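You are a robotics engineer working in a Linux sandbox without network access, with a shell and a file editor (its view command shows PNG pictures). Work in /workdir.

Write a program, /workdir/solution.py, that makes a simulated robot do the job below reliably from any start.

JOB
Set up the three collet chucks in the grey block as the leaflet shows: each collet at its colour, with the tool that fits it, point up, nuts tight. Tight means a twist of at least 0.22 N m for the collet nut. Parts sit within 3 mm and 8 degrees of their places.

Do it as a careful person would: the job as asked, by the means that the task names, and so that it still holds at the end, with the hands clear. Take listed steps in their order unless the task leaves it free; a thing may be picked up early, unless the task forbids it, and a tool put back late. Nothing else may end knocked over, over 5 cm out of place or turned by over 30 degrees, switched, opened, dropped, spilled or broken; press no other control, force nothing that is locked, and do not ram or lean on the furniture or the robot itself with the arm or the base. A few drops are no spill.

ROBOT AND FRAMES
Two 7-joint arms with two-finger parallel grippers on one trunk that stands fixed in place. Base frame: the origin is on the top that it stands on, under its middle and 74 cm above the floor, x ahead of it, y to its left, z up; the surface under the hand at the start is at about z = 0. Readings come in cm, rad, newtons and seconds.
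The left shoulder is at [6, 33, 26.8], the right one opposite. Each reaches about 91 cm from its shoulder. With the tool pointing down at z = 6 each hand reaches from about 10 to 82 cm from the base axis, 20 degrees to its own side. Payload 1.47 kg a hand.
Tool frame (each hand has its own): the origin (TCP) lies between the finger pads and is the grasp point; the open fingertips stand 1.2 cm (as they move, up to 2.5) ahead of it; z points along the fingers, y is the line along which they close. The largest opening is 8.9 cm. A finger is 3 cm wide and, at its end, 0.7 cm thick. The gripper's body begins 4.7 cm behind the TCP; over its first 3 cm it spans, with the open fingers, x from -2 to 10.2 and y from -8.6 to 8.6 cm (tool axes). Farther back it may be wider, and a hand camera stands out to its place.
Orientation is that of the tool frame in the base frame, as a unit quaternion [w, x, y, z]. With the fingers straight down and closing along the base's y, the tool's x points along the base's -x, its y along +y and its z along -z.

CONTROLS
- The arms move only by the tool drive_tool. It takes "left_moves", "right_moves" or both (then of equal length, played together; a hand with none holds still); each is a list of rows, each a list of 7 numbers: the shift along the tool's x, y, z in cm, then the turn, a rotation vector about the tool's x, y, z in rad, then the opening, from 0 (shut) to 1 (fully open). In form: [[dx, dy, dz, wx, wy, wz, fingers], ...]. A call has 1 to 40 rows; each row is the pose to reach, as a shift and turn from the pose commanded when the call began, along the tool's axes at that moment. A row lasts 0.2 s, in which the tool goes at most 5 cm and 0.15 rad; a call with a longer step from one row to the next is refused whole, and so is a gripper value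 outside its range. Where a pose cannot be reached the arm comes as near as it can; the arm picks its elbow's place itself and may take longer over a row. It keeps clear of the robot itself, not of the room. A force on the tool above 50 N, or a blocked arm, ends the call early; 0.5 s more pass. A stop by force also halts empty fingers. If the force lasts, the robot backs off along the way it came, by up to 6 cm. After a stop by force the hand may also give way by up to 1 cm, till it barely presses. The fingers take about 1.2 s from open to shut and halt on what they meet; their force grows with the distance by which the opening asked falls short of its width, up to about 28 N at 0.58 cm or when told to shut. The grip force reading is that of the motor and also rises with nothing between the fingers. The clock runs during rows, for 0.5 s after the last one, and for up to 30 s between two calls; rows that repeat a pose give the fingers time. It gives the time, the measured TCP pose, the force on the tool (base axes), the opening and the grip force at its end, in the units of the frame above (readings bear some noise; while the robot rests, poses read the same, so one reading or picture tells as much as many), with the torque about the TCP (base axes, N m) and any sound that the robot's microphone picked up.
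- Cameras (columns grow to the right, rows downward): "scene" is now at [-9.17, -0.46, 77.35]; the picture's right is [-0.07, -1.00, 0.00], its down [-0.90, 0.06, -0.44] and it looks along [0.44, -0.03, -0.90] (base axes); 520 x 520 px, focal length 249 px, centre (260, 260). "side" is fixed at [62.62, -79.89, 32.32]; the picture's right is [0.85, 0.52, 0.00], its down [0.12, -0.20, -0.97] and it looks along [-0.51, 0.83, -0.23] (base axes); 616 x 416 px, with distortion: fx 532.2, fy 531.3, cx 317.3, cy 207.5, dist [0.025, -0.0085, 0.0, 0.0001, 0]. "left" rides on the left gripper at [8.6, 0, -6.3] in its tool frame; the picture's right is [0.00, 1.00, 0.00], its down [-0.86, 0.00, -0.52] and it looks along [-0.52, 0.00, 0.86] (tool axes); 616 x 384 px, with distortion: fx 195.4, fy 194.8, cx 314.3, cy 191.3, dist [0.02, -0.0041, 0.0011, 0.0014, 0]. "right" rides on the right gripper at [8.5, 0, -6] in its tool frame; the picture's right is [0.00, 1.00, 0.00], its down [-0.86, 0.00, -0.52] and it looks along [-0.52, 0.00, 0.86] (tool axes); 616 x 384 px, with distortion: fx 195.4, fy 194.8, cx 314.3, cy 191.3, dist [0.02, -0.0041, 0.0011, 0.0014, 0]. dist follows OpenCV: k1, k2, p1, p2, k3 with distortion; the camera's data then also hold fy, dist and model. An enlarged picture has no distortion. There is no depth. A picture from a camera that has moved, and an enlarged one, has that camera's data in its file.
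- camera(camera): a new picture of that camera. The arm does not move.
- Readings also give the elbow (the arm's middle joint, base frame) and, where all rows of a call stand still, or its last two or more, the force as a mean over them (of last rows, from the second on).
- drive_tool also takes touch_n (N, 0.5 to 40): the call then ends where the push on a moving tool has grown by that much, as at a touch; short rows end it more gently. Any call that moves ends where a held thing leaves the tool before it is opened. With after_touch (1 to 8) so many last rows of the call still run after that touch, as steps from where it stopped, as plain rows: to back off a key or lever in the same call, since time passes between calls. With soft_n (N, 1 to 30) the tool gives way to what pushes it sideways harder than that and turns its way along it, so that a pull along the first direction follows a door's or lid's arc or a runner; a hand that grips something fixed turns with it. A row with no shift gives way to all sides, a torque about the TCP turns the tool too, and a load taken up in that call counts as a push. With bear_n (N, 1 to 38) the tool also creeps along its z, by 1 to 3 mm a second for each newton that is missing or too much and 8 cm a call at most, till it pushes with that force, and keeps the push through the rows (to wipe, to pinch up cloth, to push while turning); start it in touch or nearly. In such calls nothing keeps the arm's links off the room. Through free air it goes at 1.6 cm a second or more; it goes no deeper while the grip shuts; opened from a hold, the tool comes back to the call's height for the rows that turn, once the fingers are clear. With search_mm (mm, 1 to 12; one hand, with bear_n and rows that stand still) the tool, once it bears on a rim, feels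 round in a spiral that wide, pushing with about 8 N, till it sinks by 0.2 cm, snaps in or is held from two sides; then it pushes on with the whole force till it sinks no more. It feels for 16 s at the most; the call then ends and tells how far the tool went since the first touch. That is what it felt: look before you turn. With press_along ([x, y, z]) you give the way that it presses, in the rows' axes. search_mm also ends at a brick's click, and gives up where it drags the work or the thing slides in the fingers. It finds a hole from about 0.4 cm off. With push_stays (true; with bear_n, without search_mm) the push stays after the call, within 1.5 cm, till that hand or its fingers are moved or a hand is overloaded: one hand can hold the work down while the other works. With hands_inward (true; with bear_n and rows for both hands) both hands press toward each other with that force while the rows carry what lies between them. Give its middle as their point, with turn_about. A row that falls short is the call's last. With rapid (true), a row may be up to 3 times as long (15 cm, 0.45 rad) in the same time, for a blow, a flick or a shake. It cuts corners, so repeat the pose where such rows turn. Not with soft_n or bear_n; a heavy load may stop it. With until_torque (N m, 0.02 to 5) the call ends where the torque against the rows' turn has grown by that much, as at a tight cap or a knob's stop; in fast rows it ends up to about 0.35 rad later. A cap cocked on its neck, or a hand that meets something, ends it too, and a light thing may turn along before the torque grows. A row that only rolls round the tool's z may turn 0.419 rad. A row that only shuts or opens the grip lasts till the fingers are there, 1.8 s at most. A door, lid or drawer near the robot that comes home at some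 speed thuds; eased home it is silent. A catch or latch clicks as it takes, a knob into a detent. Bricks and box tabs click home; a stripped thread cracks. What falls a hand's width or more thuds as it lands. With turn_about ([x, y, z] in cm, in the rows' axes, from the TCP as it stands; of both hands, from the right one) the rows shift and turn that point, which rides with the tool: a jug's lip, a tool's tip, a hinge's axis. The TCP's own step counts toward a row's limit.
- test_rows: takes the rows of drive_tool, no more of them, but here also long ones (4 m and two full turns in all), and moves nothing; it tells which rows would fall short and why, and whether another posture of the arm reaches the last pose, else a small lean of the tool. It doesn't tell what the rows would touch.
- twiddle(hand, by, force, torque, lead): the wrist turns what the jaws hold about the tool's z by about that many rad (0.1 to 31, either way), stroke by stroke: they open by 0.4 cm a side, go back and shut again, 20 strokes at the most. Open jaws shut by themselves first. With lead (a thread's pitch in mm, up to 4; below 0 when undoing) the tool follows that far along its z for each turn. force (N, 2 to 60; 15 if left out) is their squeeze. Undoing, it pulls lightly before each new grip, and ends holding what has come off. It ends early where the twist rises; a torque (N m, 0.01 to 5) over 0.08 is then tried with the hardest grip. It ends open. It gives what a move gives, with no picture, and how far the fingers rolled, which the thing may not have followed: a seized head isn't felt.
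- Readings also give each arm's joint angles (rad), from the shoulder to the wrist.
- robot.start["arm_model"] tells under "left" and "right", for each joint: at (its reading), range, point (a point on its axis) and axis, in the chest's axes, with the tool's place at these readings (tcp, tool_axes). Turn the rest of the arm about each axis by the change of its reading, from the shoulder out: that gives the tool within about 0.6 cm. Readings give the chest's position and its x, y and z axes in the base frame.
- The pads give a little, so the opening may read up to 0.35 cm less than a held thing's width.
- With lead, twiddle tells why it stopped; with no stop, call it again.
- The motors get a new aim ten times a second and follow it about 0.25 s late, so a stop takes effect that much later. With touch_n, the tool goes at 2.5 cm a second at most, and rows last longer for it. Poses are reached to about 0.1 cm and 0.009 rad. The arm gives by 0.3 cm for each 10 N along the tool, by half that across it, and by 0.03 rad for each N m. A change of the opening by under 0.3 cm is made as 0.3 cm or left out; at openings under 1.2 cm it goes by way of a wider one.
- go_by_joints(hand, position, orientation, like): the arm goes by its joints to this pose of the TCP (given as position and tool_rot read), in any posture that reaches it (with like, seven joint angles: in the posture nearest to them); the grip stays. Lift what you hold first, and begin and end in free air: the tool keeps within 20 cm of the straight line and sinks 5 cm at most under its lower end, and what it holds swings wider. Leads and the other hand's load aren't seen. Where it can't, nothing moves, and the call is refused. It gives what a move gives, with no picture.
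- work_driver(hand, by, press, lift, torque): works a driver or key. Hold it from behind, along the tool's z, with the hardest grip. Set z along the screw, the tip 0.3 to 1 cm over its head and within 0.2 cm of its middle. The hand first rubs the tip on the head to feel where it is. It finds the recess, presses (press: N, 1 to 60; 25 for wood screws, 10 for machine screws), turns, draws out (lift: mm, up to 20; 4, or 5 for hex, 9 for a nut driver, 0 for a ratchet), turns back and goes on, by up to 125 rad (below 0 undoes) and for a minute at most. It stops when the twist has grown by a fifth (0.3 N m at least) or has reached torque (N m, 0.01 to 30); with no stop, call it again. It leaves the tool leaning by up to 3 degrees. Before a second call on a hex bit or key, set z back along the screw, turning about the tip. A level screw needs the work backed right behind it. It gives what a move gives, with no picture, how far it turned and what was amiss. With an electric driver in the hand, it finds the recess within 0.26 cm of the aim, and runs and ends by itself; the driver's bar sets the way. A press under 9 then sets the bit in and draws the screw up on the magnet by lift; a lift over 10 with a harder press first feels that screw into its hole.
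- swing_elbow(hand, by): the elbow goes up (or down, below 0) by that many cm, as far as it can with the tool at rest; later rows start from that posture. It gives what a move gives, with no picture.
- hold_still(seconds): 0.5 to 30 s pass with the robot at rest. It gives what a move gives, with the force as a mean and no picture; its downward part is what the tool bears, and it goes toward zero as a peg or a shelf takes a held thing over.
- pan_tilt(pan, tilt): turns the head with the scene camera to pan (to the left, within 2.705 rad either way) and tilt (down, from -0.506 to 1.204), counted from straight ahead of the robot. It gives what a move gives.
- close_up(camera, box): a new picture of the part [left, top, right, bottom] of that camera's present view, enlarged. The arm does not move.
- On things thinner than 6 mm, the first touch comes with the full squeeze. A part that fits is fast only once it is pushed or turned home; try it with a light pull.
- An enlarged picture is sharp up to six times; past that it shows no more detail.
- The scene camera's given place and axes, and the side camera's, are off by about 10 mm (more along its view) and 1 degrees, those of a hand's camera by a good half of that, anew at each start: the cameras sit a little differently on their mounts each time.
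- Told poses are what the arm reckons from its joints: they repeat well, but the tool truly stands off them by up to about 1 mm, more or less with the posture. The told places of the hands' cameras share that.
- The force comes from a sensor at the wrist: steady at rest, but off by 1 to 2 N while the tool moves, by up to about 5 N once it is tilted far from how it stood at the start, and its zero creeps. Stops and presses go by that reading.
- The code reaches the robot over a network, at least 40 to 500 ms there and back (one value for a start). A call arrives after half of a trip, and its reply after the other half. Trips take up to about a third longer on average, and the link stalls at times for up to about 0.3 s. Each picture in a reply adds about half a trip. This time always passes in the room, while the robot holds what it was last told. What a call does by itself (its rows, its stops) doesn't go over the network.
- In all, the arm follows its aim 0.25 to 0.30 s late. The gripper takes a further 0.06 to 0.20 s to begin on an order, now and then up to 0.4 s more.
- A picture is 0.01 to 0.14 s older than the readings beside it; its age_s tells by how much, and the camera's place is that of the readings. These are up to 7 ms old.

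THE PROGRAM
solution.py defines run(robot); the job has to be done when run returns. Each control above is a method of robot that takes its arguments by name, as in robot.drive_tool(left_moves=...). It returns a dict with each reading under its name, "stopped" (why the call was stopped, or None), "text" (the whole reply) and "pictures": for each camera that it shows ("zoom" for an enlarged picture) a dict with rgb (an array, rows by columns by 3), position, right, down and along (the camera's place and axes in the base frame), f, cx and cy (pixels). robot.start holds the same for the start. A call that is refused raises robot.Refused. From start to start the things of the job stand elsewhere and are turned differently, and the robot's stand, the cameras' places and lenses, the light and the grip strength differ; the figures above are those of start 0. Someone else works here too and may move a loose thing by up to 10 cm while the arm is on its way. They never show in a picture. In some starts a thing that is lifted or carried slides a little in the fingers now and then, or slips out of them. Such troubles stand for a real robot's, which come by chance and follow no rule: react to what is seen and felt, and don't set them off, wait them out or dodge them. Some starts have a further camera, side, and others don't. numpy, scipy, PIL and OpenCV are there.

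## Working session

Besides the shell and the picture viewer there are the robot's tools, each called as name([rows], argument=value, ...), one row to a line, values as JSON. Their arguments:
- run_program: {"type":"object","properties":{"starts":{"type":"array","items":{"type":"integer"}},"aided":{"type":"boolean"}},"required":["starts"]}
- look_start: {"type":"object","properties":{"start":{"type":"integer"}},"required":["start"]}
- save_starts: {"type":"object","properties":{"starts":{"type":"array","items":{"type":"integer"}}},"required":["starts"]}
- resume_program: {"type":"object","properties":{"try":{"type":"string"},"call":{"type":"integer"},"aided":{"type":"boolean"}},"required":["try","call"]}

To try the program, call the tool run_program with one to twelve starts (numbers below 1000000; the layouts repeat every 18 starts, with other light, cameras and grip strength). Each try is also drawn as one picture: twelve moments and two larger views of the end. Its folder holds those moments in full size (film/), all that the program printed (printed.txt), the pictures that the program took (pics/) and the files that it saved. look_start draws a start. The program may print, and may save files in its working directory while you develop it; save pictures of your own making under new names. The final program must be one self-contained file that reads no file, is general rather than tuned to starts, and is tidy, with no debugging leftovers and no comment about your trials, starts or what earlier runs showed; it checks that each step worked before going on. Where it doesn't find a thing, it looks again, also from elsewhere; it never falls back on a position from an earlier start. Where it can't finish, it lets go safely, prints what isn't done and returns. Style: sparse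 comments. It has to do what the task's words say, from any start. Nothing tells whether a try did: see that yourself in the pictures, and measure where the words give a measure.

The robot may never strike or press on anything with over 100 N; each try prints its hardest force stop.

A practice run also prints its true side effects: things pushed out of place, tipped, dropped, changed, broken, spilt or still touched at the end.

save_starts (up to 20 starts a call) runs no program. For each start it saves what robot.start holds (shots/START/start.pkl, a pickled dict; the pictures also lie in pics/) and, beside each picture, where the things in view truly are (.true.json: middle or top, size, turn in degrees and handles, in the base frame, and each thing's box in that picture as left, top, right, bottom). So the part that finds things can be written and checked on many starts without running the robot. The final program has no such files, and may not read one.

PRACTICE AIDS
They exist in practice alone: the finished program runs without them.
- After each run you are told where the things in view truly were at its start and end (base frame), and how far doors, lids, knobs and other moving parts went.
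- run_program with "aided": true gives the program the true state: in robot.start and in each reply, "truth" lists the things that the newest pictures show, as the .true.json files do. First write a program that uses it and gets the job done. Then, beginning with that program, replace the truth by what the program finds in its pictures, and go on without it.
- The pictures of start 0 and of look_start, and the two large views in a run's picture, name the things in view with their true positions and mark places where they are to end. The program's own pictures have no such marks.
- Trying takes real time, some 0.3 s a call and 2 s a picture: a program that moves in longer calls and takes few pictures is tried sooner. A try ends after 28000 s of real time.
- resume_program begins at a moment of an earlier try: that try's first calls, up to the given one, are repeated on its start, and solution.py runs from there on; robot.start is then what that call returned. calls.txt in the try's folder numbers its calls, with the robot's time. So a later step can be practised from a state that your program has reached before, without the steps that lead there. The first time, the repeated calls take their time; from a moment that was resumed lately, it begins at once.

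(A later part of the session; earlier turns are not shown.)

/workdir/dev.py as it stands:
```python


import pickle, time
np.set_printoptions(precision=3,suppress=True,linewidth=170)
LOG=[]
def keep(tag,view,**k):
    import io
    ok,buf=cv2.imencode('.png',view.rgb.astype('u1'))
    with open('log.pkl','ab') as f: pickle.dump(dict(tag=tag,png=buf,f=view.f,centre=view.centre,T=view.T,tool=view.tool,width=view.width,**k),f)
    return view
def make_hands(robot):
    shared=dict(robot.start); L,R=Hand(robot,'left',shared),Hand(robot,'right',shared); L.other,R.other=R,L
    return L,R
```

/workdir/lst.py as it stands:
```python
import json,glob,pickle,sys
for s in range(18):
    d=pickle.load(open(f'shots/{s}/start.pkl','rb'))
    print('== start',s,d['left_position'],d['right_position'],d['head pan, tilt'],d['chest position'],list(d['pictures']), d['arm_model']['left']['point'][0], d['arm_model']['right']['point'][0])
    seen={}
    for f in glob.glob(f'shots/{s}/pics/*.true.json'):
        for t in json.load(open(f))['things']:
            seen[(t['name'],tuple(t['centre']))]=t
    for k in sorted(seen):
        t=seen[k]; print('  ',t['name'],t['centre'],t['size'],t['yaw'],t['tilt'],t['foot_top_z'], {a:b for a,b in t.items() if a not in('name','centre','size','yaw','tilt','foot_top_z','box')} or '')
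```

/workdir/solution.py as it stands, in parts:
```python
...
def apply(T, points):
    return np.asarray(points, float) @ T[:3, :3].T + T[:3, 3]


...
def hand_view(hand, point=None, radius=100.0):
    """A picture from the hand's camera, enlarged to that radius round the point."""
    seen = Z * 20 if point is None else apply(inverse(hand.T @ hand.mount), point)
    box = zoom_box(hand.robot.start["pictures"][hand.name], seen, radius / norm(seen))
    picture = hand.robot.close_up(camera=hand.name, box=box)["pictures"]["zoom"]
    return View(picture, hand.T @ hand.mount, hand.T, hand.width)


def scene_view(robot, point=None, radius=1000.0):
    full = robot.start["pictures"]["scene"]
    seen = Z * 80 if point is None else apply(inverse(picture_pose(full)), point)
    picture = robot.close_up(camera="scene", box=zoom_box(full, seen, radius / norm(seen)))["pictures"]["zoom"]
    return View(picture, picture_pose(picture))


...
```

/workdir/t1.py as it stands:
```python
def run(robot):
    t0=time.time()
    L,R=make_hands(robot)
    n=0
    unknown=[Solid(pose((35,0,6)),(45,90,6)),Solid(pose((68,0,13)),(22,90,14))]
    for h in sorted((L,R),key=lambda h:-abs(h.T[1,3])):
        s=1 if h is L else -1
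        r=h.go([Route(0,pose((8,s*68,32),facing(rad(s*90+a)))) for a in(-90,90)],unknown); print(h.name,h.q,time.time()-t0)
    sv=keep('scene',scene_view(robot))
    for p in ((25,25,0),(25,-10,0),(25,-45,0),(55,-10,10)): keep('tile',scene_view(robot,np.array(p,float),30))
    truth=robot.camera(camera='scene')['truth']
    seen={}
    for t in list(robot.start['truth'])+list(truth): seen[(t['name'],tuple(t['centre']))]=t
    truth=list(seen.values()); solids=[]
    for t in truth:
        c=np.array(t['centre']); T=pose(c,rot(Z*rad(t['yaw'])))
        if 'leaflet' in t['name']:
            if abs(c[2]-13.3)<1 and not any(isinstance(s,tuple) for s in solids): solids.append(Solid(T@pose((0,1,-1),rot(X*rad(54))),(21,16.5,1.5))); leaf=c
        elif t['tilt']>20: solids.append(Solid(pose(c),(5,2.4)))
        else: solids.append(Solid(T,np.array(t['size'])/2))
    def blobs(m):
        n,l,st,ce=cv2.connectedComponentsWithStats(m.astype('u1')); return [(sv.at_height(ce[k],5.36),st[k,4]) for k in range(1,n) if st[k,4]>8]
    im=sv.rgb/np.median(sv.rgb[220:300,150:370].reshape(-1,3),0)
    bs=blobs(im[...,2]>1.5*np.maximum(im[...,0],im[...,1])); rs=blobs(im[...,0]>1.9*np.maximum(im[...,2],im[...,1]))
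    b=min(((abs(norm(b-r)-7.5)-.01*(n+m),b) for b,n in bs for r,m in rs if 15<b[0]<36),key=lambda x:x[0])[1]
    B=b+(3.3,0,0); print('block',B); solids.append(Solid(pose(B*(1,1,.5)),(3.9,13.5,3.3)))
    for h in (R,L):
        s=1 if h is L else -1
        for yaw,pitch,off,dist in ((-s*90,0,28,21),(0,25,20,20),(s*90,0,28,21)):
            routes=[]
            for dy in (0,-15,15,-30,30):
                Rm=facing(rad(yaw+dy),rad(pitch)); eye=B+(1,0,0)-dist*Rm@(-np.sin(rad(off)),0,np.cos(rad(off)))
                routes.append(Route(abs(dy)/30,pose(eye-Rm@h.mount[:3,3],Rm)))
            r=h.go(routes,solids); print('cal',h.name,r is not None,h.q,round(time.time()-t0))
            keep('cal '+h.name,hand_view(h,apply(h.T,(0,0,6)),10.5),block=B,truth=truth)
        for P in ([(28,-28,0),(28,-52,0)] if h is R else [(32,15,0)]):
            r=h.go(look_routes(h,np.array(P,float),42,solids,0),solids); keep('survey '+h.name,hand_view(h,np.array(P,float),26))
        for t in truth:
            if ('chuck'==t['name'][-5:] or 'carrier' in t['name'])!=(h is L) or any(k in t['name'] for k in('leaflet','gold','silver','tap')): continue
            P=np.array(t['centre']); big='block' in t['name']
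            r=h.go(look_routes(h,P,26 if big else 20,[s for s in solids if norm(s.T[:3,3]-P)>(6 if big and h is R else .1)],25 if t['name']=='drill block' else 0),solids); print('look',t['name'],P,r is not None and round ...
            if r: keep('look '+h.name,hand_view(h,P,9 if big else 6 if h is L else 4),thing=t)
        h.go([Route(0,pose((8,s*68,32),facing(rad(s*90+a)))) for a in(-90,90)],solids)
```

```bash
cd /workdir && python3 lst.py | head -150
```

```text
== start 0 [35.87, 29.3, 33.03] [39.04, -3.3, 33.79] [-0.066, 1.117] [-0.02, -0.0, 26.8] ['scene', 'right', 'left', 'side'] [6.0, 33.0, 0.0] [6.0, -33.0, 0.0]
   black tap [46.2, -28.4, 4.9] [1.2, 1.2, 8.8] -95.0 0 [0.5, 9.3] 
   blue collet [19.3, -36.3, 1.7] [2.0, 2.0, 3.4] 56.0 0 [0.0, 3.4] 
   chuck carrier block [30.5, 24.0, 2.7] [20.0, 5.8, 5.4] -90.0 0 [0.0, 5.4] 
   collet chuck [14.3, 20.5, 4.8] [4.3, 4.6, 9.6] -136.0 0 [0.0, 9.6] 
   collet chuck [20.7, 10.9, 2.2] [4.3, 4.6, 9.6] 33.0 79 [-1.7, 6.1] 
   collet chuck [22.0, 19.7, 4.8] [4.3, 4.6, 9.6] 158.0 0 [0.0, 9.6] 
   collet chuck leaflet [53.6, 1.2, 13.3] [42.0, 19.3, 26.5] -106.0 0 [0.0, 26.5] 
   collet nut [17.9, -19.4, 1.0] [3.8, 3.8, 2.0] 176.0 0 [0.0, 2.1] 
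   collet nut [28.3, -34.3, 1.0] [3.8, 3.8, 2.0] -47.0 0 [0.0, 2.1] 
   collet nut [37.6, -26.4, 1.0] [3.8, 3.8, 2.0] 49.0 0 [0.0, 2.1] 
   drill block [45.8, -33.1, 1.5] [14.0, 4.0, 3.0] -95.0 0 [0.0, 3.0] 
   gold drill [45.8, -33.1, 4.9] [0.8, 0.8, 8.8] -95.0 0 [0.5, 9.3] 
   red collet [25.8, -27.0, 1.7] [2.0, 2.0, 3.4] 135.0 0 [0.0, 3.4] 
   silver reamer [45.4, -37.9, 4.9] [1.0, 1.0, 8.8] -95.0 0 [0.5, 9.3] 
   yellow collet [7.5, -14.3, 1.7] [2.0, 2.0, 3.4] 96.0 0 [0.0, 3.4] 
== start 1 [38.97, 41.45, 34.91] [46.19, 1.89, 35.14] [0.201, 1.141] [-0.0, -0.0, 26.81] ['scene', 'right', 'left', 'side'] [6.0, 33.0, 0.0] [6.0, -33.0, 0.0]
   black tap [49.1, -14.1, 4.9] [1.2, 1.2, 8.8] -107.0 0 [0.5, 9.3] 
   blue collet [6.9, -22.0, 1.7] [2.0, 2.0, 3.4] -61.0 0 [0.0, 3.4] 
   chuck carrier block [30.5, 34.0, 2.7] [20.0, 5.8, 5.4] -90.0 0 [0.0, 5.4] 
   collet chuck [19.3, 34.7, 4.8] [4.3, 4.6, 9.6] -175.0 0 [0.0, 9.6] 
   collet chuck [36.9, 25.8, 4.8] [4.3, 4.6, 9.6] 82.0 0 [0.0, 9.6] 
   collet chuck [43.6, 24.6, 4.8] [4.3, 4.6, 9.6] 170.0 0 [0.0, 9.6] 
   collet chuck leaflet [61.0, 17.9, 13.3] [42.0, 19.3, 26.5] -96.0 0 [0.0, 26.5] 
   collet nut [26.7, -21.3, 1.0] [3.8, 3.8, 2.0] -102.0 0 [0.0, 2.1] 
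   collet nut [38.9, -19.3, 1.0] [3.8, 3.8, 2.0] 171.0 0 [0.0, 2.1] 
   collet nut [40.9, -5.6, 1.0] [3.8, 3.8, 2.0] 135.0 0 [0.0, 2.1] 
   drill block [47.7, -18.7, 1.5] [14.0, 4.0, 3.0] -107.0 0 [0.0, 3.0] 
   gold drill [47.7, -18.7, 4.9] [0.8, 0.8, 8.8] -107.0 0 [0.5, 9.3] 
   red collet [6.0, -10.2, 1.7] [2.0, 2.0, 3.4] 57.0 0 [0.0, 3.4] 
   silver reamer [46.3, -23.3, 4.9] [1.0, 1.0, 8.8] -107.0 0 [0.5, 9.3] 
   yellow collet [14.8, -7.9, 1.7] [2.0, 2.0, 3.4] 5.0 0 [0.0, 3.4] 
== start 2 [37.5, 11.17, 34.27] [34.78, -18.02, 33.89] [-0.319, 1.051] [0.01, -0.01, 26.8] ['scene', 'right', 'left', 'side'] [6.0, 33.0, 0.0] [6.0, -33.0, 0.0]
   black tap [40.4, -33.1, 4.9] [1.2, 1.2, 8.8] -92.0 0 [0.5, 9.3] 
   blue collet [15.9, -46.7, 1.7] [2.0, 2.0, 3.4] 11.0 0 [0.0, 3.4] 
   chuck carrier block [18.9, 9.2, 2.7] [20.0, 5.8, 5.4] -72.0 0 [0.0, 5.4] 
   collet chuck [18.9, 9.2, 5.4] [4.3, 4.6, 9.6] -72.0 0 [0.6, 10.2] 
   collet chuck [39.8, 11.4, 4.8] [4.3, 4.6, 9.6] 152.0 0 [0.0, 9.6] 
   collet chuck [40.4, 0.4, 4.8] [4.3, 4.6, 9.6] -152.0 0 [0.0, 9.6] 
   collet chuck leaflet [64.8, -21.8, 13.3] [42.0, 19.3, 26.5] -91.0 0 [0.0, 26.5] 
   collet nut [23.0, -40.0, 1.0] [3.8, 3.8, 2.0] -89.0 0 [0.0, 2.1] 
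   collet nut [46.9, -32.0, 1.0] [3.8, 3.8, 2.0] 82.0 0 [0.0, 2.1] 
   collet nut [47.9, -58.5, 1.0] [3.8, 3.8, 2.0] 149.0 0 [0.0, 2.1] 
   drill block [40.3, -37.9, 1.5] [14.0, 4.0, 3.0] -92.0 0 [0.0, 3.0] 
   gold drill [40.3, -37.9, 4.9] [0.8, 0.8, 8.8] -92.0 0 [0.5, 9.3] 
   red collet [16.6, -33.8, 1.7] [2.0, 2.0, 3.4] -151.0 0 [0.0, 3.4] 
   silver reamer [40.1, -42.7, 4.9] [1.0, 1.0, 8.8] -92.0 0 [0.5, 9.3] 
   yellow collet [17.8, -25.7, 1.7] [2.0, 2.0, 3.4] -82.0 0 [0.0, 3.4] 
== start 3 [38.81, -5.54, 33.51] [6.86, -73.01, 27.98] [-0.646, 1.068] [-0.0, 0.0, 26.8] ['scene', 'right', 'left', 'side'] [6.0, 33.0, 0.0] [6.0, -33.0, 0.0]
   black tap [40.6, -48.7, 4.9] [1.2, 1.2, 8.8] -84.0 0 [0.5, 9.3] 
   blue collet [2.4, -60.3, 1.7] [2.0, 2.0, 3.4] 170.0 0 [0.0, 3.4] 
   chuck carrier block [25.5, -1.0, 2.7] [20.0, 5.8, 5.4] -90.0 0 [0.0, 5.4] 
   collet chuck [13.0, -1.0, 4.8] [4.3, 4.6, 9.6] -78.0 0 [0.0, 9.6] 
   collet chuck [39.1, -22.6, 4.8] [4.3, 4.6, 9.6] 92.0 0 [0.0, 9.6] 
   collet chuck [43.3, -5.3, 4.8] [4.3, 4.6, 9.6] 174.0 0 [0.0, 9.6] 
   collet chuck leaflet [57.4, -37.8, 13.3] [42.0, 19.3, 26.5] -86.0 0 [0.0, 26.5] 
   collet nut [29.7, -37.3, 1.0] [3.8, 3.8, 2.0] -92.0 0 [0.0, 2.1] 
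   collet nut [33.3, -57.9, 1.0] [3.8, 3.8, 2.0] 2.0 0 [0.0, 2.1] 
   collet nut [38.7, -66.2, 1.0] [3.8, 3.8, 2.0] -124.0 0 [0.0, 2.1] 
   gold drill [41.1, -53.5, 4.9] [0.8, 0.8, 8.8] -84.0 0 [0.5, 9.3] 
   red collet [10.4, -43.0, 1.7] [2.0, 2.0, 3.4] -157.0 0 [0.0, 3.4] 
   silver reamer [41.6, -58.3, 4.9] [1.0, 1.0, 8.8] -84.0 0 [0.5, 9.3] 
   yellow collet [17.1, -41.1, 1.7] [2.0, 2.0, 3.4] -111.0 0 [0.0, 3.4] 
== start 4 [39.08, 2.92, 33.13] [11.96, -72.56, 35.67] [-0.419, 1.007] [0.0, -0.01, 26.79] ['scene', 'right', 'left', 'side'] [6.0, 33.0, 0.0] [6.0, -33.0, 0.0]
   black tap [45.3, -49.5, 4.9] [1.2, 1.2, 8.8] -103.0 0 [0.5, 9.3] 
   blue collet [35.0, -56.5, 1.7] [2.0, 2.0, 3.4] 89.0 0 [0.0, 3.4] 
   chuck carrier block [17.9, 7.5, 2.7] [20.0, 5.8, 5.4] -68.0 0 [0.0, 5.4] 
   collet chuck [26.4, -4.9, 2.2] [4.3, 4.6, 9.6] 56.0 74 [-2.2, 6.5] 
   collet chuck [28.6, 5.1, 2.2] [4.3, 4.6, 9.6] -72.0 74 [-2.2, 6.5] 
   collet chuck [47.1, 5.4, 4.8] [4.3, 4.6, 9.6] 158.0 0 [0.0, 9.6] 
   collet chuck leaflet [57.6, -23.9, 13.3] [42.0, 19.3, 26.5] -92.0 0 [0.0, 26.5] 
   collet nut [17.5, -39.9, 1.0] [3.8, 3.8, 2.0] -19.0 0 [0.0, 2.1] 
   collet nut [31.9, -50.6, 1.0] [3.8, 3.8, 2.0] -83.0 0 [0.0, 2.1] 
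   collet nut [40.4, -66.3, 1.0] [3.8, 3.8, 2.0] -118.0 0 [0.0, 2.1] 
   gold drill [44.3, -54.2, 4.9] [0.8, 0.8, 8.8] -103.0 0 [0.5, 9.3] 
   red collet [13.0, -49.7, 1.7] [2.0, 2.0, 3.4] -122.0 0 [0.0, 3.4] 
   silver reamer [43.2, -58.9, 4.9] [1.0, 1.0, 8.8] -103.0 0 [0.5, 9.3] 
   yellow collet [34.8, -41.6, 1.7] [2.0, 2.0, 3.4] 64.0 0 [0.0, 3.4] 
== start 5 [39.52, 42.19, 35.76] [39.11, 2.53, 35.78] [-0.005, 1.129] [0.01, 0.0, 26.8] ['scene', 'right', 'left', 'side'] [6.0, 33.0, 0.0] [6.0, -33.0, 0.0]
   black tap [41.6, -3.8, 4.9] [1.2, 1.2, 8.8] -67.0 0 [0.5, 9.3] 
   blue collet [5.3, -15.5, 1.7] [2.0, 2.0, 3.4] -155.0 0 [0.0, 3.4] 
   chuck carrier block [22.5, 28.6, 2.7] [20.0, 5.8, 5.4] -119.0 0 [0.0, 5.4] 
   collet chuck [22.5, 28.6, 5.4] [4.3, 4.6, 9.6] -119.0 0 [0.6, 10.2] 
   collet chuck [45.6, 17.8, 4.8] [4.3, 4.6, 9.6] -77.0 0 [0.0, 9.6] 
   collet chuck [45.9, 39.1, 4.8] [4.3, 4.6, 9.6] 90.0 0 [0.0, 9.6] 
   collet chuck leaflet [59.7, 9.9, 13.3] [42.0, 19.3, 26.5] -90.0 0 [0.0, 26.5] 
   collet nut [19.2, -30.1, 1.0] [3.8, 3.8, 2.0] -32.0 0 [0.0, 2.1] 
   collet nut [33.1, -11.7, 1.0] [3.8, 3.8, 2.0] -6.0 0 [0.0, 2.1] 
   collet nut [33.7, -23.4, 1.0] [3.8, 3.8, 2.0] -108.0 0 [0.0, 2.1] 
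   drill block [43.5, -8.2, 1.5] [14.0, 4.0, 3.0] -67.0 0 [0.0, 3.0] 
   gold drill [43.5, -8.2, 4.9] [0.8, 0.8, 8.8] -67.0 0 [0.5, 9.3] 
   red collet [12.5, -11.8, 1.7] [2.0, 2.0, 3.4] 147.0 0 [0.0, 3.4] 
   silver reamer [45.4, -12.6, 4.9] [1.0, 1.0, 8.8] -67.0 0 [0.5, 9.3] 
   yellow collet [27.9, -18.2, 1.7] [2.0, 2.0, 3.4] 37.0 0 [0.0, 3.4] 
== start 6 [38.32, 8.03, 36.4] [36.59, -28.35, 30.74] [-0.204, 1.143] [0.01, 0.02, 26.79] ['scene', 'right', 'left', 'side'] [6.0, 33.0, 0.0] [6.0, -33.0, 0.0]
   black tap [35.2, -28.5, 4.9] [1.2, 1.2, 8.8] -72.0 0 [0.5, 9.3] 
   blue collet [17.5, -50.2, 1.7] [2.0, 2.0, 3.4] -7.0 0 [0.0, 3.4] 
   chuck carrier block [15.4, 7.4, 2.7] [20.0, 5.8, 5.4] -81.0 0 [0.0, 5.4] 
   collet chuck [14.9, 21.7, 2.1] [4.3, 4.6, 9.6] -119.0 75 [-1.2, 5.4] 
   collet chuck [28.4, 6.3, 4.8] [4.3, 4.6, 9.6] 23.0 0 [0.0, 9.6] 
   collet chuck [32.0, -7.5, 4.8] [4.3, 4.6, 9.6] -98.0 0 [0.0, 9.6] 
   collet chuck leaflet [55.5, -12.3, 13.3] [42.0, 19.3, 26.5] -97.0 0 [0.0, 26.5] 
   collet nut [22.9, -40.7, 1.0] [3.8, 3.8, 2.0] -6.0 0 [0.0, 2.1] 
   collet nut [26.7, -52.7, 1.0] [3.8, 3.8, 2.0] 160.0 0 [0.0, 2.1] 
   collet nut [28.0, -32.7, 1.0] [3.8, 3.8, 2.0] 98.0 0 [0.0, 2.1] 
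   drill block [36.7, -33.1, 1.5] [14.0, 4.0, 3.0] -72.0 0 [0.0, 3.0] 
   gold drill [36.7, -33.1, 4.9] [0.8, 0.8, 8.8] -72.0 0 [0.5, 9.3] 
   red collet [17.6, -40.6, 1.7] [2.0, 2.0, 3.4] 27.0 0 [0.0, 3.4] 
   silver reamer [38.2, -37.7, 4.9] [1.0, 1.0, 8.8] -72.0 0 [0.5, 9.3] 
   yellow collet [4.2, -19.7, 1.7] [2.0, 2.0, 3.4] 110.0 0 [0.0, 3.4] 
== start 7 [35.07, 17.41, 36.52] [44.47, -12.92, 27.83] [-0.182, 1.105] [0.0, -0.0, 26.79] ['scene', 'right', 'left', 'side'] [6.0, 33.0, 0.0] [6.0, -33.0, 0.0]
   black tap [40.4, -34.5, 4.9] [1.2, 1.2, 8.8] -101.0 0 [0.5, 9.3] 
   blue collet [18.5, -41.9, 1.7] [2.0, 2.0, 3.4] 134.0 0 [0.0, 3.4] 
   chuck carrier block [25.5, 19.0, 2.7] [20.0, 5.8, 5.4] -90.0 0 [0.0, 5.4] 
   collet chuck [18.7, 8.4, 2.2] [4.3, 4.6, 9.6] -98.0 74 [-2.0, 6.4] 
   collet chuck [32.1, 6.2, 4.8] [4.3, 4.6, 9.6] -87.0 0 [0.0, 9.6] 
   collet chuck [37.6, 27.7, 4.8] [4.3, 4.6, 9.6] 177.0 0 [0.0, 9.6] 
   collet chuck leaflet [58.0, -7.7, 13.3] [42.0, 19.3, 26.5] -92.0 0 [0.0, 26.5] 
   collet nut [26.4, -31.7, 1.0] [3.8, 3.8, 2.0] 99.0 0 [0.0, 2.1] 
   collet nut [33.0, -54.7, 1.0] [3.8, 3.8, 2.0] 42.0 0 [0.0, 2.1] 
   collet nut [33.0, -24.3, 1.0] [3.8, 3.8, 2.0] 175.0 0 [0.0, 2.1] 
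   drill block [39.4, -39.2, 1.5] [14.0, 4.0, 3.0] -101.0 0 [0.0, 3.0] 
   gold drill [39.4, -39.2, 4.9] [0.8, 0.8, 8.8] -101.0 0 [0.5, 9.3] 
   red collet [7.1, -24.9, 1.7] [2.0, 2.0, 3.4] -93.0 0 [0.0, 3.4] 
   silver reamer [38.5, -43.9, 4.9] [1.0, 1.0, 8.8] -101.0 0 [0.5, 9.3] 
   yellow collet [18.2, -33.4, 1.7] [2.0, 2.0, 3.4] -15.0 0 [0.0, 3.4] 
== start 8 [45.73, 20.47, 29.49] [42.94, -17.26, 27.67] [-0.223, 0.956] [-0.02, 0.01, 26.81] ['scene', 'right', 'left', 'side'] [6.0, 33.0, 0.0] [6.0, -33.0, 0.0]
   black tap [45.5, -23.4, 4.9] [1.2, 1.2, 8.8] -102.0 0 [0.5, 9.3] 
   blue collet [18.1, -45.6, 1.7] [2.0, 2.0, 3.4] -76.0 0 [0.0, 3.4] 
   chuck carrier block [25.5, 11.9, 2.7] [20.0, 5.8, 5.4] -95.0 0 [0.0, 5.4] 
   collet chuck [24.9, 5.1, 5.4] [4.3, 4.6, 9.6] -95.0 0 [0.6, 10.2] 
   collet chuck [35.4, 17.1, 4.8] [4.3, 4.6, 9.6] -130.0 0 [0.0, 9.6] 
   collet chuck [37.3, 25.8, 4.8] [4.3, 4.6, 9.6] 168.0 0 [0.0, 9.6] 
   collet chuck leaflet [60.2, -19.0, 13.3] [42.0, 19.3, 26.5] -91.0 0 [0.0, 26.5] 
   collet nut [28.5, -39.0, 1.0] [3.8, 3.8, 2.0] 122.0 0 [0.0, 2.1] 
   collet nut [34.5, -21.3, 1.0] [3.8, 3.8, 2.0] 95.0 0 [0.0, 2.1] 
   collet nut [37.5, -53.5, 1.0] [3.8, 3.8, 2.0] -64.0 0 [0.0, 2.1] 
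   drill block [44.5, -28.1, 1.5] [14.0, 4.0, 3.0] -102.0 0 [0.0, 3.0] 
   gold drill [44.5, -28.1, 4.9] [0.8, 0.8, 8.8] -102.0 0 [0.5, 9.3] 
   red collet [35.2, -32.2, 1.7] [2.0, 2.0, 3.4] -137.0 0 [0.0, 3.4] 
   silver reamer [43.5, -32.8, 4.9] [1.0, 1.0, 8.8] -102.0 0 [0.5, 9.3] 
   yellow collet [17.4, -28.6, 1.7] [2.0, 2.0, 3.4] 61.0 0 [0.0, 3.4] 
== start 9 [42.52, 18.2, 31.17] [39.91, -23.35, 33.14] [-0.281, 1.063] [0.0, -0.0, 26.79] ['scene', 'right', 'left', 'side'] [6.0, 33.0, 0.0] [6.0, -33.0, 0.0]
   black tap [48.9, -26.7, 4.9] [1.2, 1.2, 8.8] -95.0 0 [0.5, 9.3] 
   blue collet [27.7, -43.0, 1.7] [2.0, 2.0, 3.4] -162.0 0 [0.0, 3.4] 
   chuck carrier block [30.5, 14.0, 2.7] [20.0, 5.8, 5.4] -90.0 0 [0.0, 5.4] 
   collet chuck [13.2, 24.1, 4.8] [4.3, 4.6, 9.6] 143.0 0 [0.0, 9.6] 
   collet chuck [38.5, 2.5, 4.8] [4.3, 4.6, 9.6] 135.0 0 [0.0, 9.6] 
   collet chuck [47.1, 5.6, 4.8] [4.3, 4.6, 9.6] 12.0 0 [0.0, 9.6] 
   collet chuck leaflet [64.6, -10.1, 13.3] [42.0, 19.3, 26.5] -91.0 0 [0.0, 26.5] 
```

```bash
cd /workdir && cat > logmont.py <<'EOF'
import sys,pickle,glob,cv2,numpy as np
from PIL import Image, ImageDraw
def load(run):
    f=sorted(glob.glob(f'runs/{run}*/log.pkl'))[0] if not str(run).endswith('.pkl') else run
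    out=[]
    with open(f,'rb') as h:
        while True:
            try: e=pickle.load(h)
            except EOFError: break
            if isinstance(e,list): return e
            if 'png' in e: e['rgb']=cv2.imdecode(e['png'],1)
            out.append(e)
    return out
def sheet(ims,out,cols=3,scale=1.0,tags=None):
    ims=[Image.fromarray(np.clip(i,0,255).astype('u1')) if not isinstance(i,Image.Image) else i for i in ims]
    ims=[im.resize((int(im.width*scale),int(im.height*scale)),Image.LANCZOS) for im in ims]
    w=max(i.width for i in ims);h=max(i.height for i in ims)
    rows=(len(ims)+cols-1)//cols
    W=Image.new('RGB',(w*min(cols,len(ims)),h*rows)); d=ImageDraw.Draw(W)
    for k,im in enumerate(ims):
        W.paste(im,((k%cols)*w,(k//cols)*h)); d.text(((k%cols)*w+3,(k//cols)*h+3),str(tags[k] if tags else k),fill=(255,255,0))
    W.save(out)
if __name__=='__main__':
    L=[e for e in load(sys.argv[1]) if 'rgb' in e]; idx=eval(sys.argv[2]) if len(sys.argv)>2 else range(len(L))
    idx=[i for i in idx if i<len(L)]
    sheet([L[i]['rgb'] for i in idx],'v/a.png',int(sys.argv[3]) if len(sys.argv)>3 else 3,float(sys.argv[4]) if len(sys.argv)>4 else 1,[f"{i} {L[i]['tag']}" for i in idx])
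    print(len(L),[L[i]['tag'] for i in idx])
EOF
python3 logmont.py 008 "range(0,5)" 3 1 && cp v/a.png v/a1.png && python3 logmont.py 008 "range(5,17)" 3 1 && cp v/a.png v/a2.png && python3 logmont.py 008 "range(17,27)" 3 1 && cp v/a.png v/a3.png
```

```text
25 ['scene', 'tile', 'tile', 'tile', 'tile']
25 ['cal right', 'cal right', 'cal right', 'survey right', 'survey right', 'look right', 'look right', 'look right', 'look right', 'look right', 'look right', 'look right']
25 ['cal left', 'cal left', 'cal left', 'survey left', 'look left', 'look left', 'look left', 'look left']
```

View /workdir/v/a1.png

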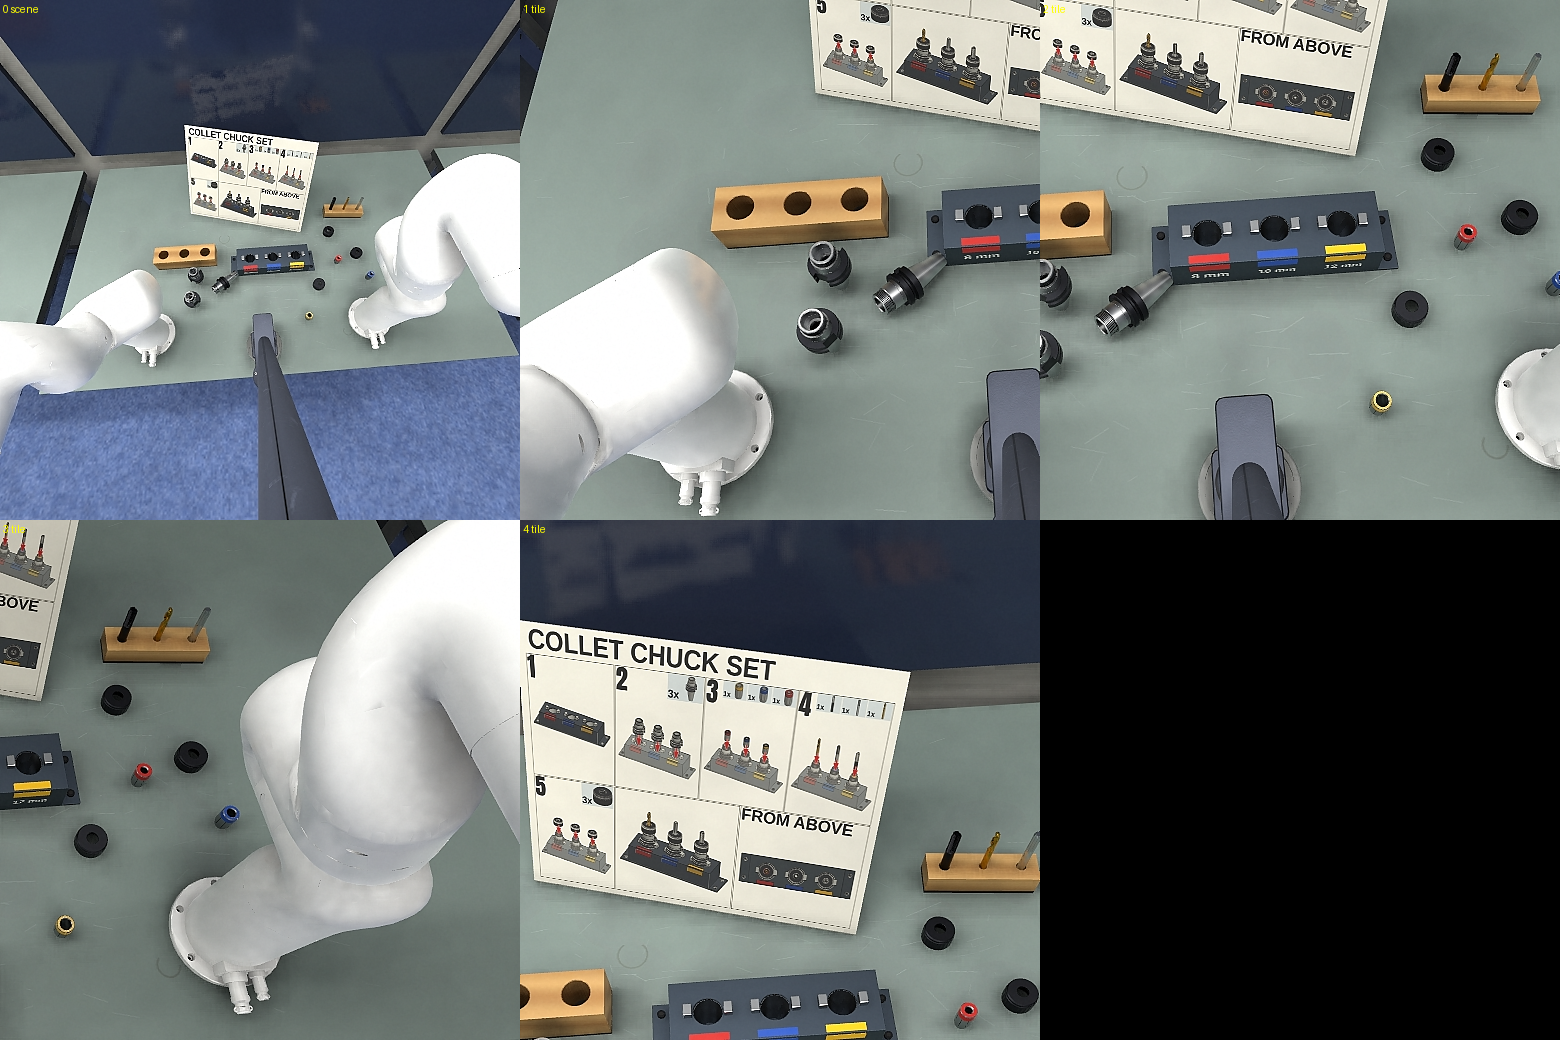

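View /workdir/v/a2.png

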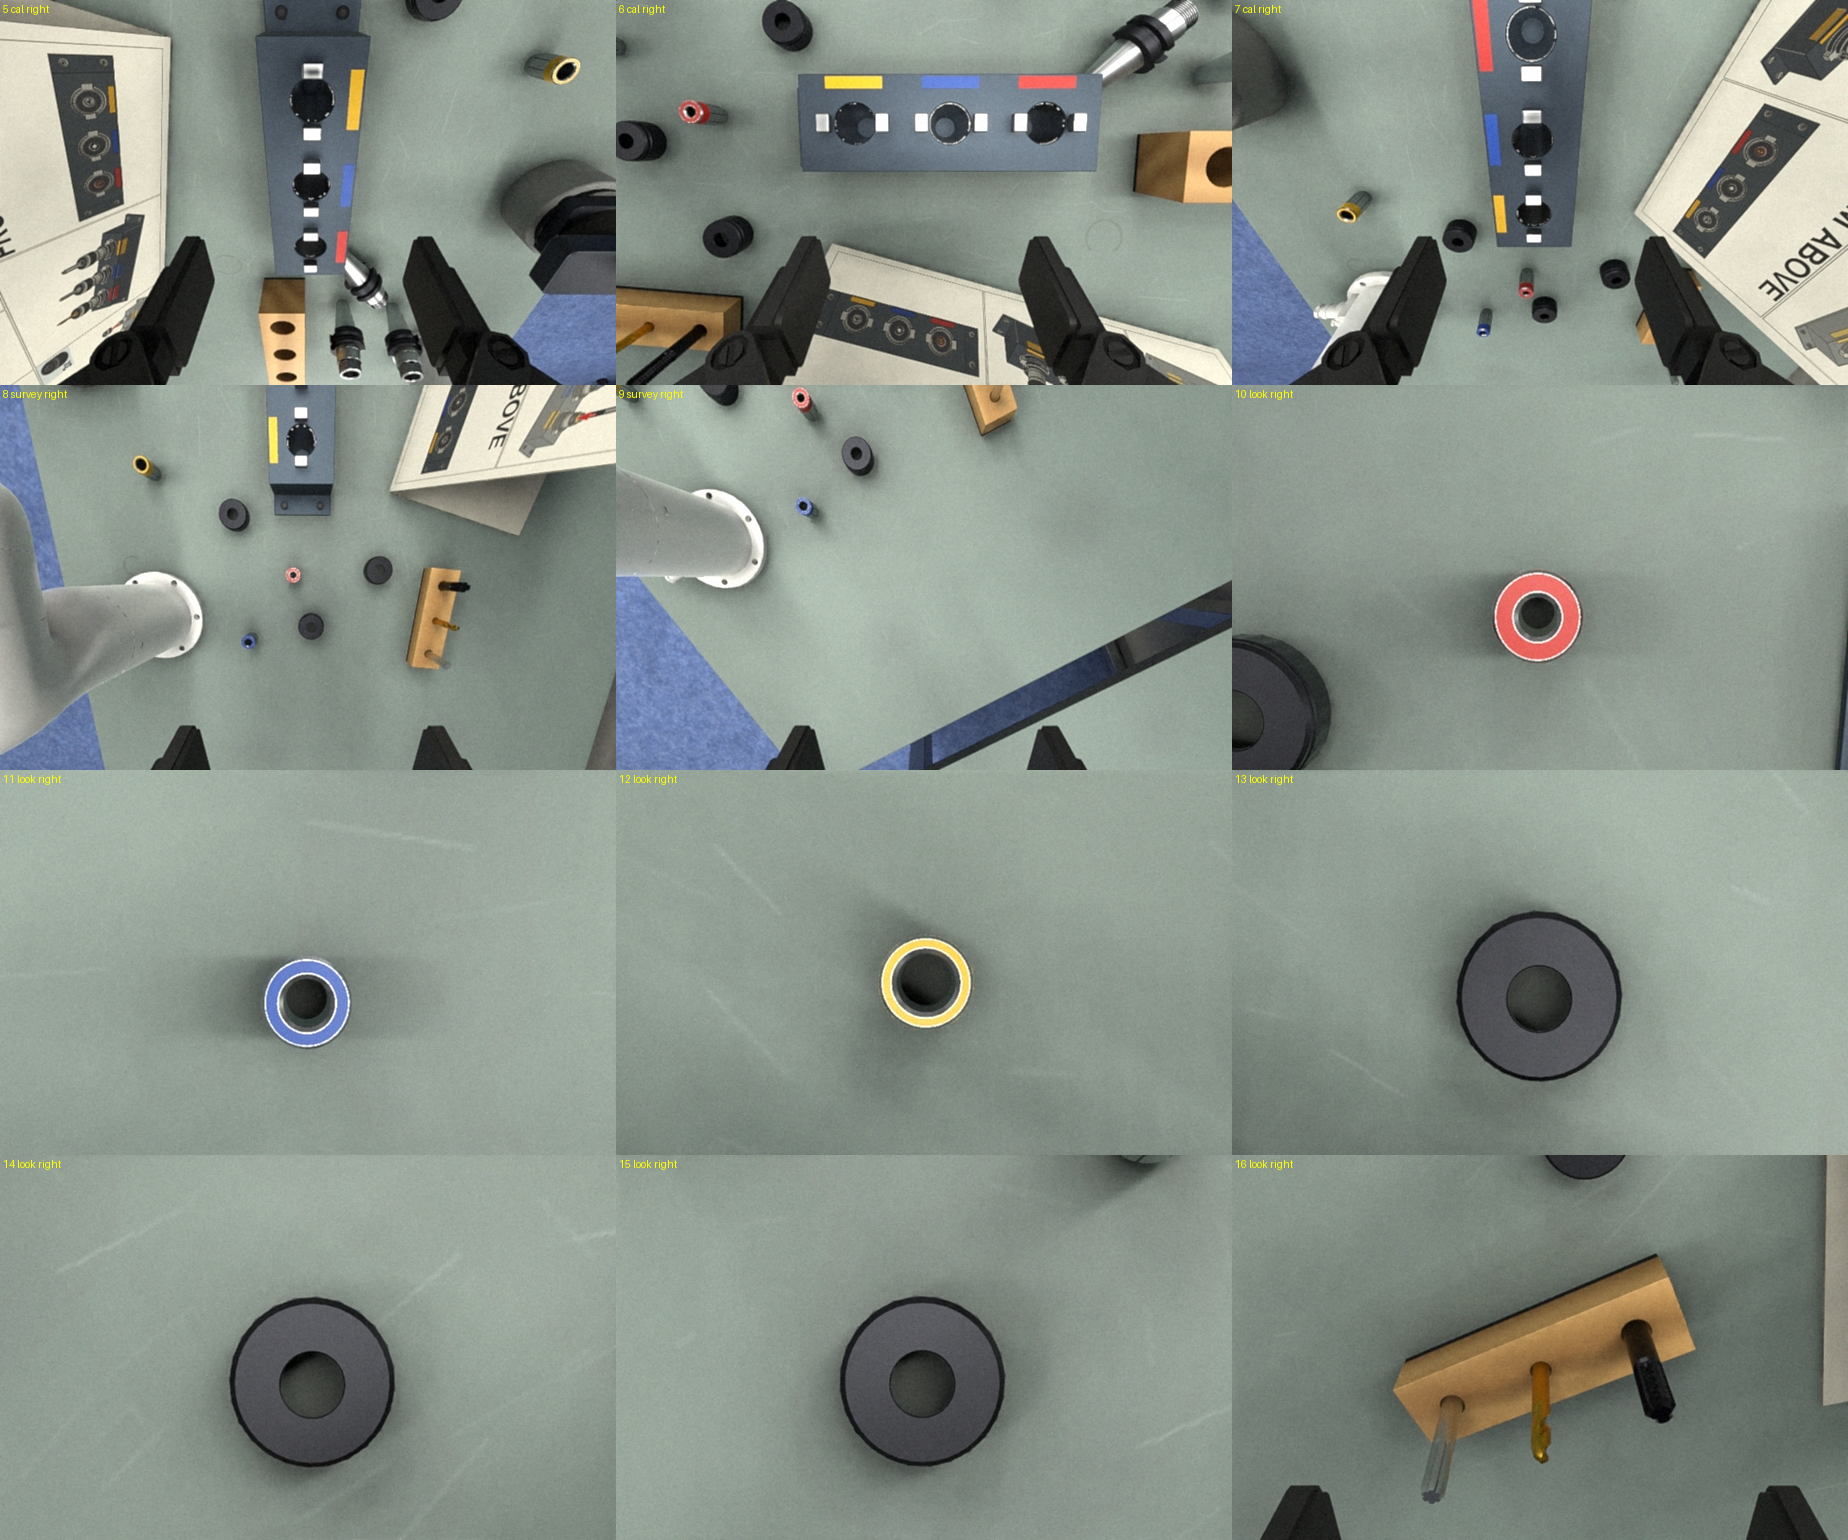

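View /workdir/v/a3.png

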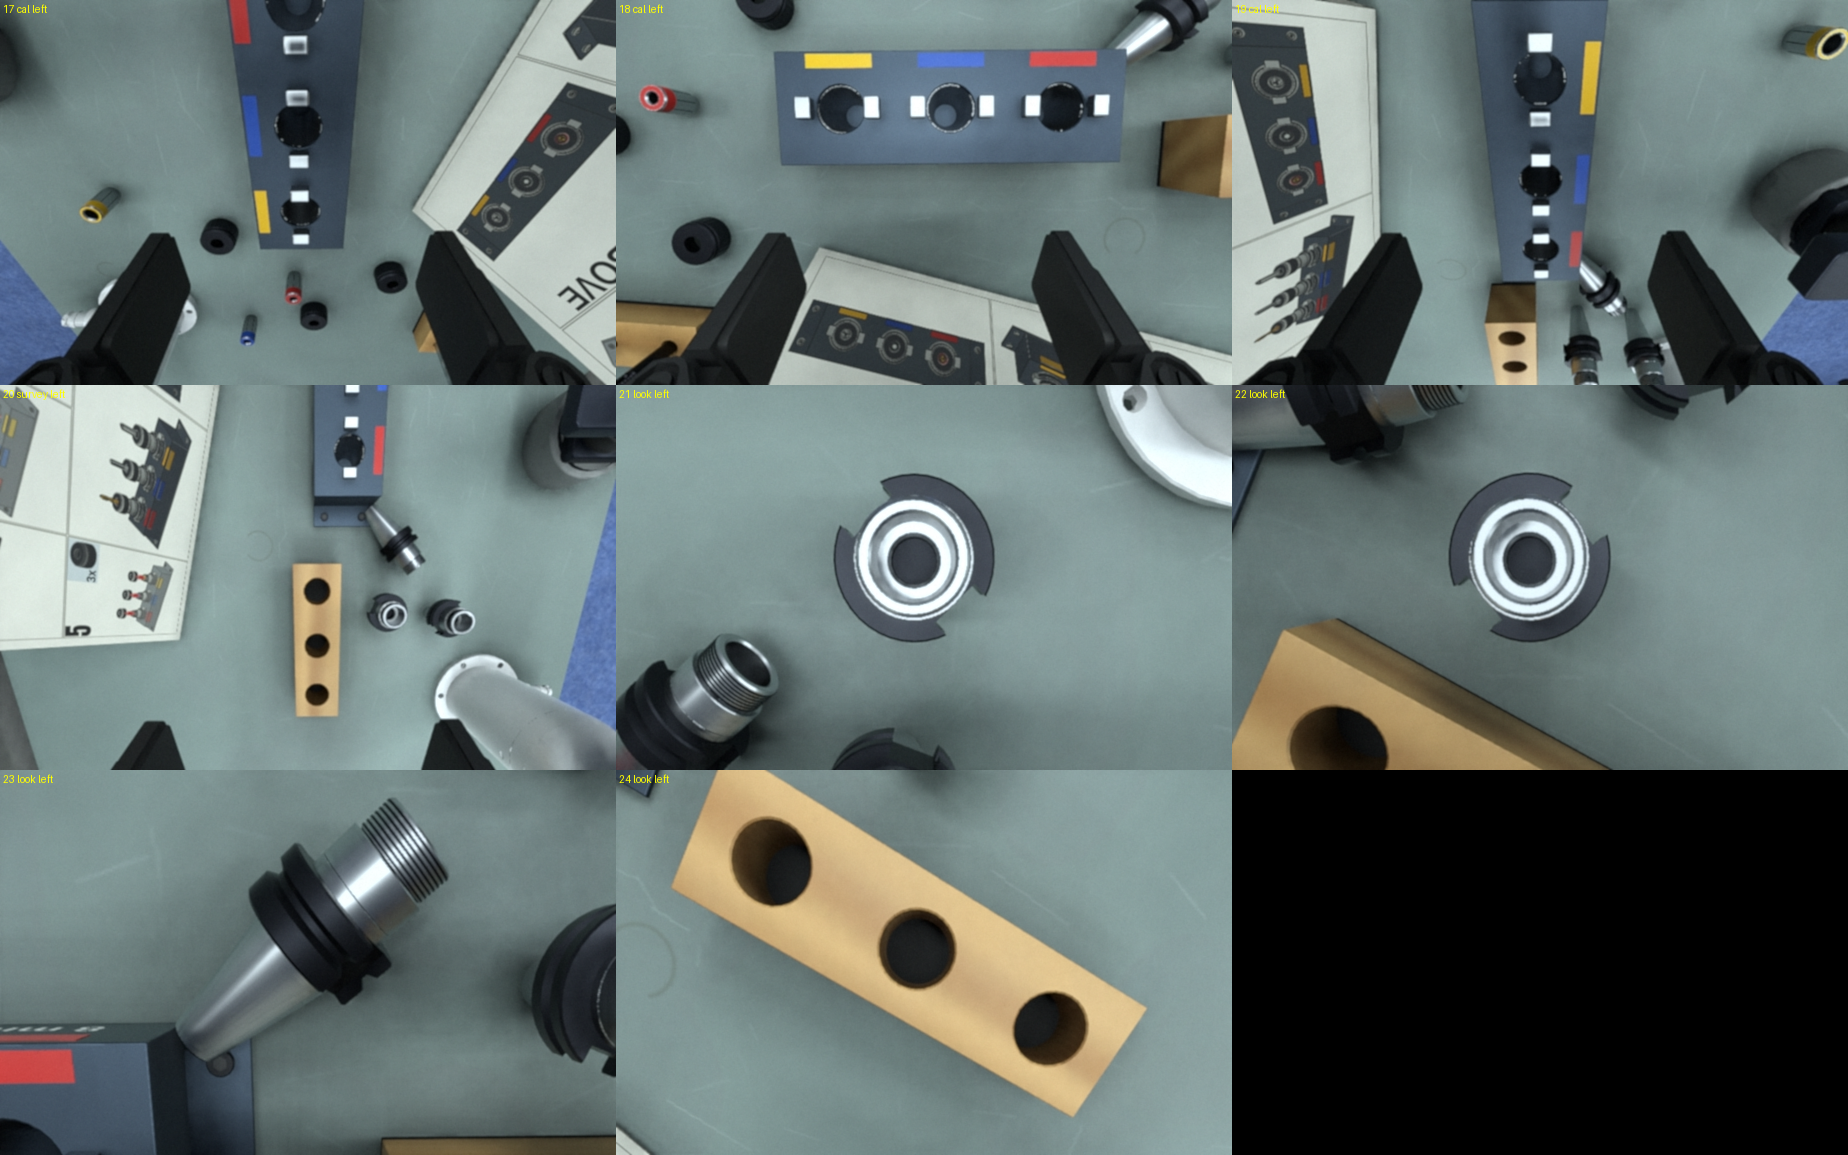

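```bash
cd /workdir && cat > build.sh <<'EOF'
#!/bin/bash
# build.sh [extra files...] -> solution.py
cd /workdir; cat src/*.py "$@" > solution.py; python3 -m py_compile solution.py && wc -l solution.py
EOF
chmod +x build.sh && python3 - <<'EOF'
s=open('t1.py').read()
s=s.replace("; print(h.name,h.q,time.time()-t0)","")
s=s.replace("; print('cal',h.name,r is not None,h.q,round(time.time()-t0))","\n            if r is None: print('no cal',h.name,yaw)")
s=s.replace("; print('look',t['name'],P,r is not None and round(r.cost,2),h.q,round(time.time()-t0))","\n            if r is None: print('no look',t['name'],P)")
s=s.replace("keep('tile',scene_view(robot,np.array(p,float),30))","keep('tile',scene_view(robot,np.array(p,float),34))")
s=s.replace("((25,25,0),(25,-10,0),(25,-45,0),(55,-10,10))","((25,25,0),(25,-10,0),(25,-45,0))")
s=s.replace("blobs(im[...,2]>1.5*np.maximum(im[...,0],im[...,1])); rs=blobs(im[...,0]>1.9*np.maximum(im[...,2],im[...,1]))","blobs(im[...,2]>1.45*np.maximum(im[...,0],im[...,1])); rs=blobs(im[...,0]>1.7*np.maximum(im[...,2],im[...,1]))")
s=s.replace("P,26 if big else 20,","P,26 if big else 20,").replace("keep('look '+h.name,hand_view(h,P,9 if big else 6 if h is L else 4),thing=t)","keep('look '+h.name,hand_view(h,P,10 if big else 8 if h is L else 6),thing=t)")
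s=s.replace("hand_view(h,apply(h.T,(0,0,6)),10.5)","hand_view(h,B,12)")
s+="    print('t',round(time.time()-t0))\n"
open('t1.py','w').write(s)
EOF
./build.sh dev.py t1.py; tail -32 t1.py
```

```text
679 solution.py
    for t in truth:
        c=np.array(t['centre']); T=pose(c,rot(Z*rad(t['yaw'])))
        if 'leaflet' in t['name']:
            if abs(c[2]-13.3)<1 and not any(isinstance(s,tuple) for s in solids): solids.append(Solid(T@pose((0,1,-1),rot(X*rad(54))),(21,16.5,1.5))); leaf=c
        elif t['tilt']>20: solids.append(Solid(pose(c),(5,2.4)))
        else: solids.append(Solid(T,np.array(t['size'])/2))
    def blobs(m):
        n,l,st,ce=cv2.connectedComponentsWithStats(m.astype('u1')); return [(sv.at_height(ce[k],5.36),st[k,4]) for k in range(1,n) if st[k,4]>8]
    im=sv.rgb/np.median(sv.rgb[220:300,150:370].reshape(-1,3),0)
    bs=blobs(im[...,2]>1.45*np.maximum(im[...,0],im[...,1])); rs=blobs(im[...,0]>1.7*np.maximum(im[...,2],im[...,1]))
    b=min(((abs(norm(b-r)-7.5)-.01*(n+m),b) for b,n in bs for r,m in rs if 15<b[0]<36),key=lambda x:x[0])[1]
    B=b+(3.3,0,0); print('block',B); solids.append(Solid(pose(B*(1,1,.5)),(3.9,13.5,3.3)))
    for h in (R,L):
        s=1 if h is L else -1
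        for yaw,pitch,off,dist in ((-s*90,0,28,21),(0,25,20,20),(s*90,0,28,21)):
            routes=[]
            for dy in (0,-15,15,-30,30):
                Rm=facing(rad(yaw+dy),rad(pitch)); eye=B+(1,0,0)-dist*Rm@(-np.sin(rad(off)),0,np.cos(rad(off)))
                routes.append(Route(abs(dy)/30,pose(eye-Rm@h.mount[:3,3],Rm)))
            r=h.go(routes,solids)
            if r is None: print('no cal',h.name,yaw)
            keep('cal '+h.name,hand_view(h,B,12),block=B,truth=truth)
        for P in ([(28,-28,0),(28,-52,0)] if h is R else [(32,15,0)]):
            r=h.go(look_routes(h,np.array(P,float),42,solids,0),solids); keep('survey '+h.name,hand_view(h,np.array(P,float),26))
        for t in truth:
            if ('chuck'==t['name'][-5:] or 'carrier' in t['name'])!=(h is L) or any(k in t['name'] for k in('leaflet','gold','silver','tap')): continue
            P=np.array(t['centre']); big='block' in t['name']
            r=h.go(look_routes(h,P,26 if big else 20,[s for s in solids if norm(s.T[:3,3]-P)>(6 if big and h is R else .1)],25 if t['name']=='drill block' else 0),solids)
            if r is None: print('no look',t['name'],P)
            if r: keep('look '+h.name,hand_view(h,P,10 if big else 8 if h is L else 6),thing=t)
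        h.go([Route(0,pose((8,s*68,32),facing(rad(s*90+a)))) for a in(-90,90)],solids)
    print('t',round(time.time()-t0))
```

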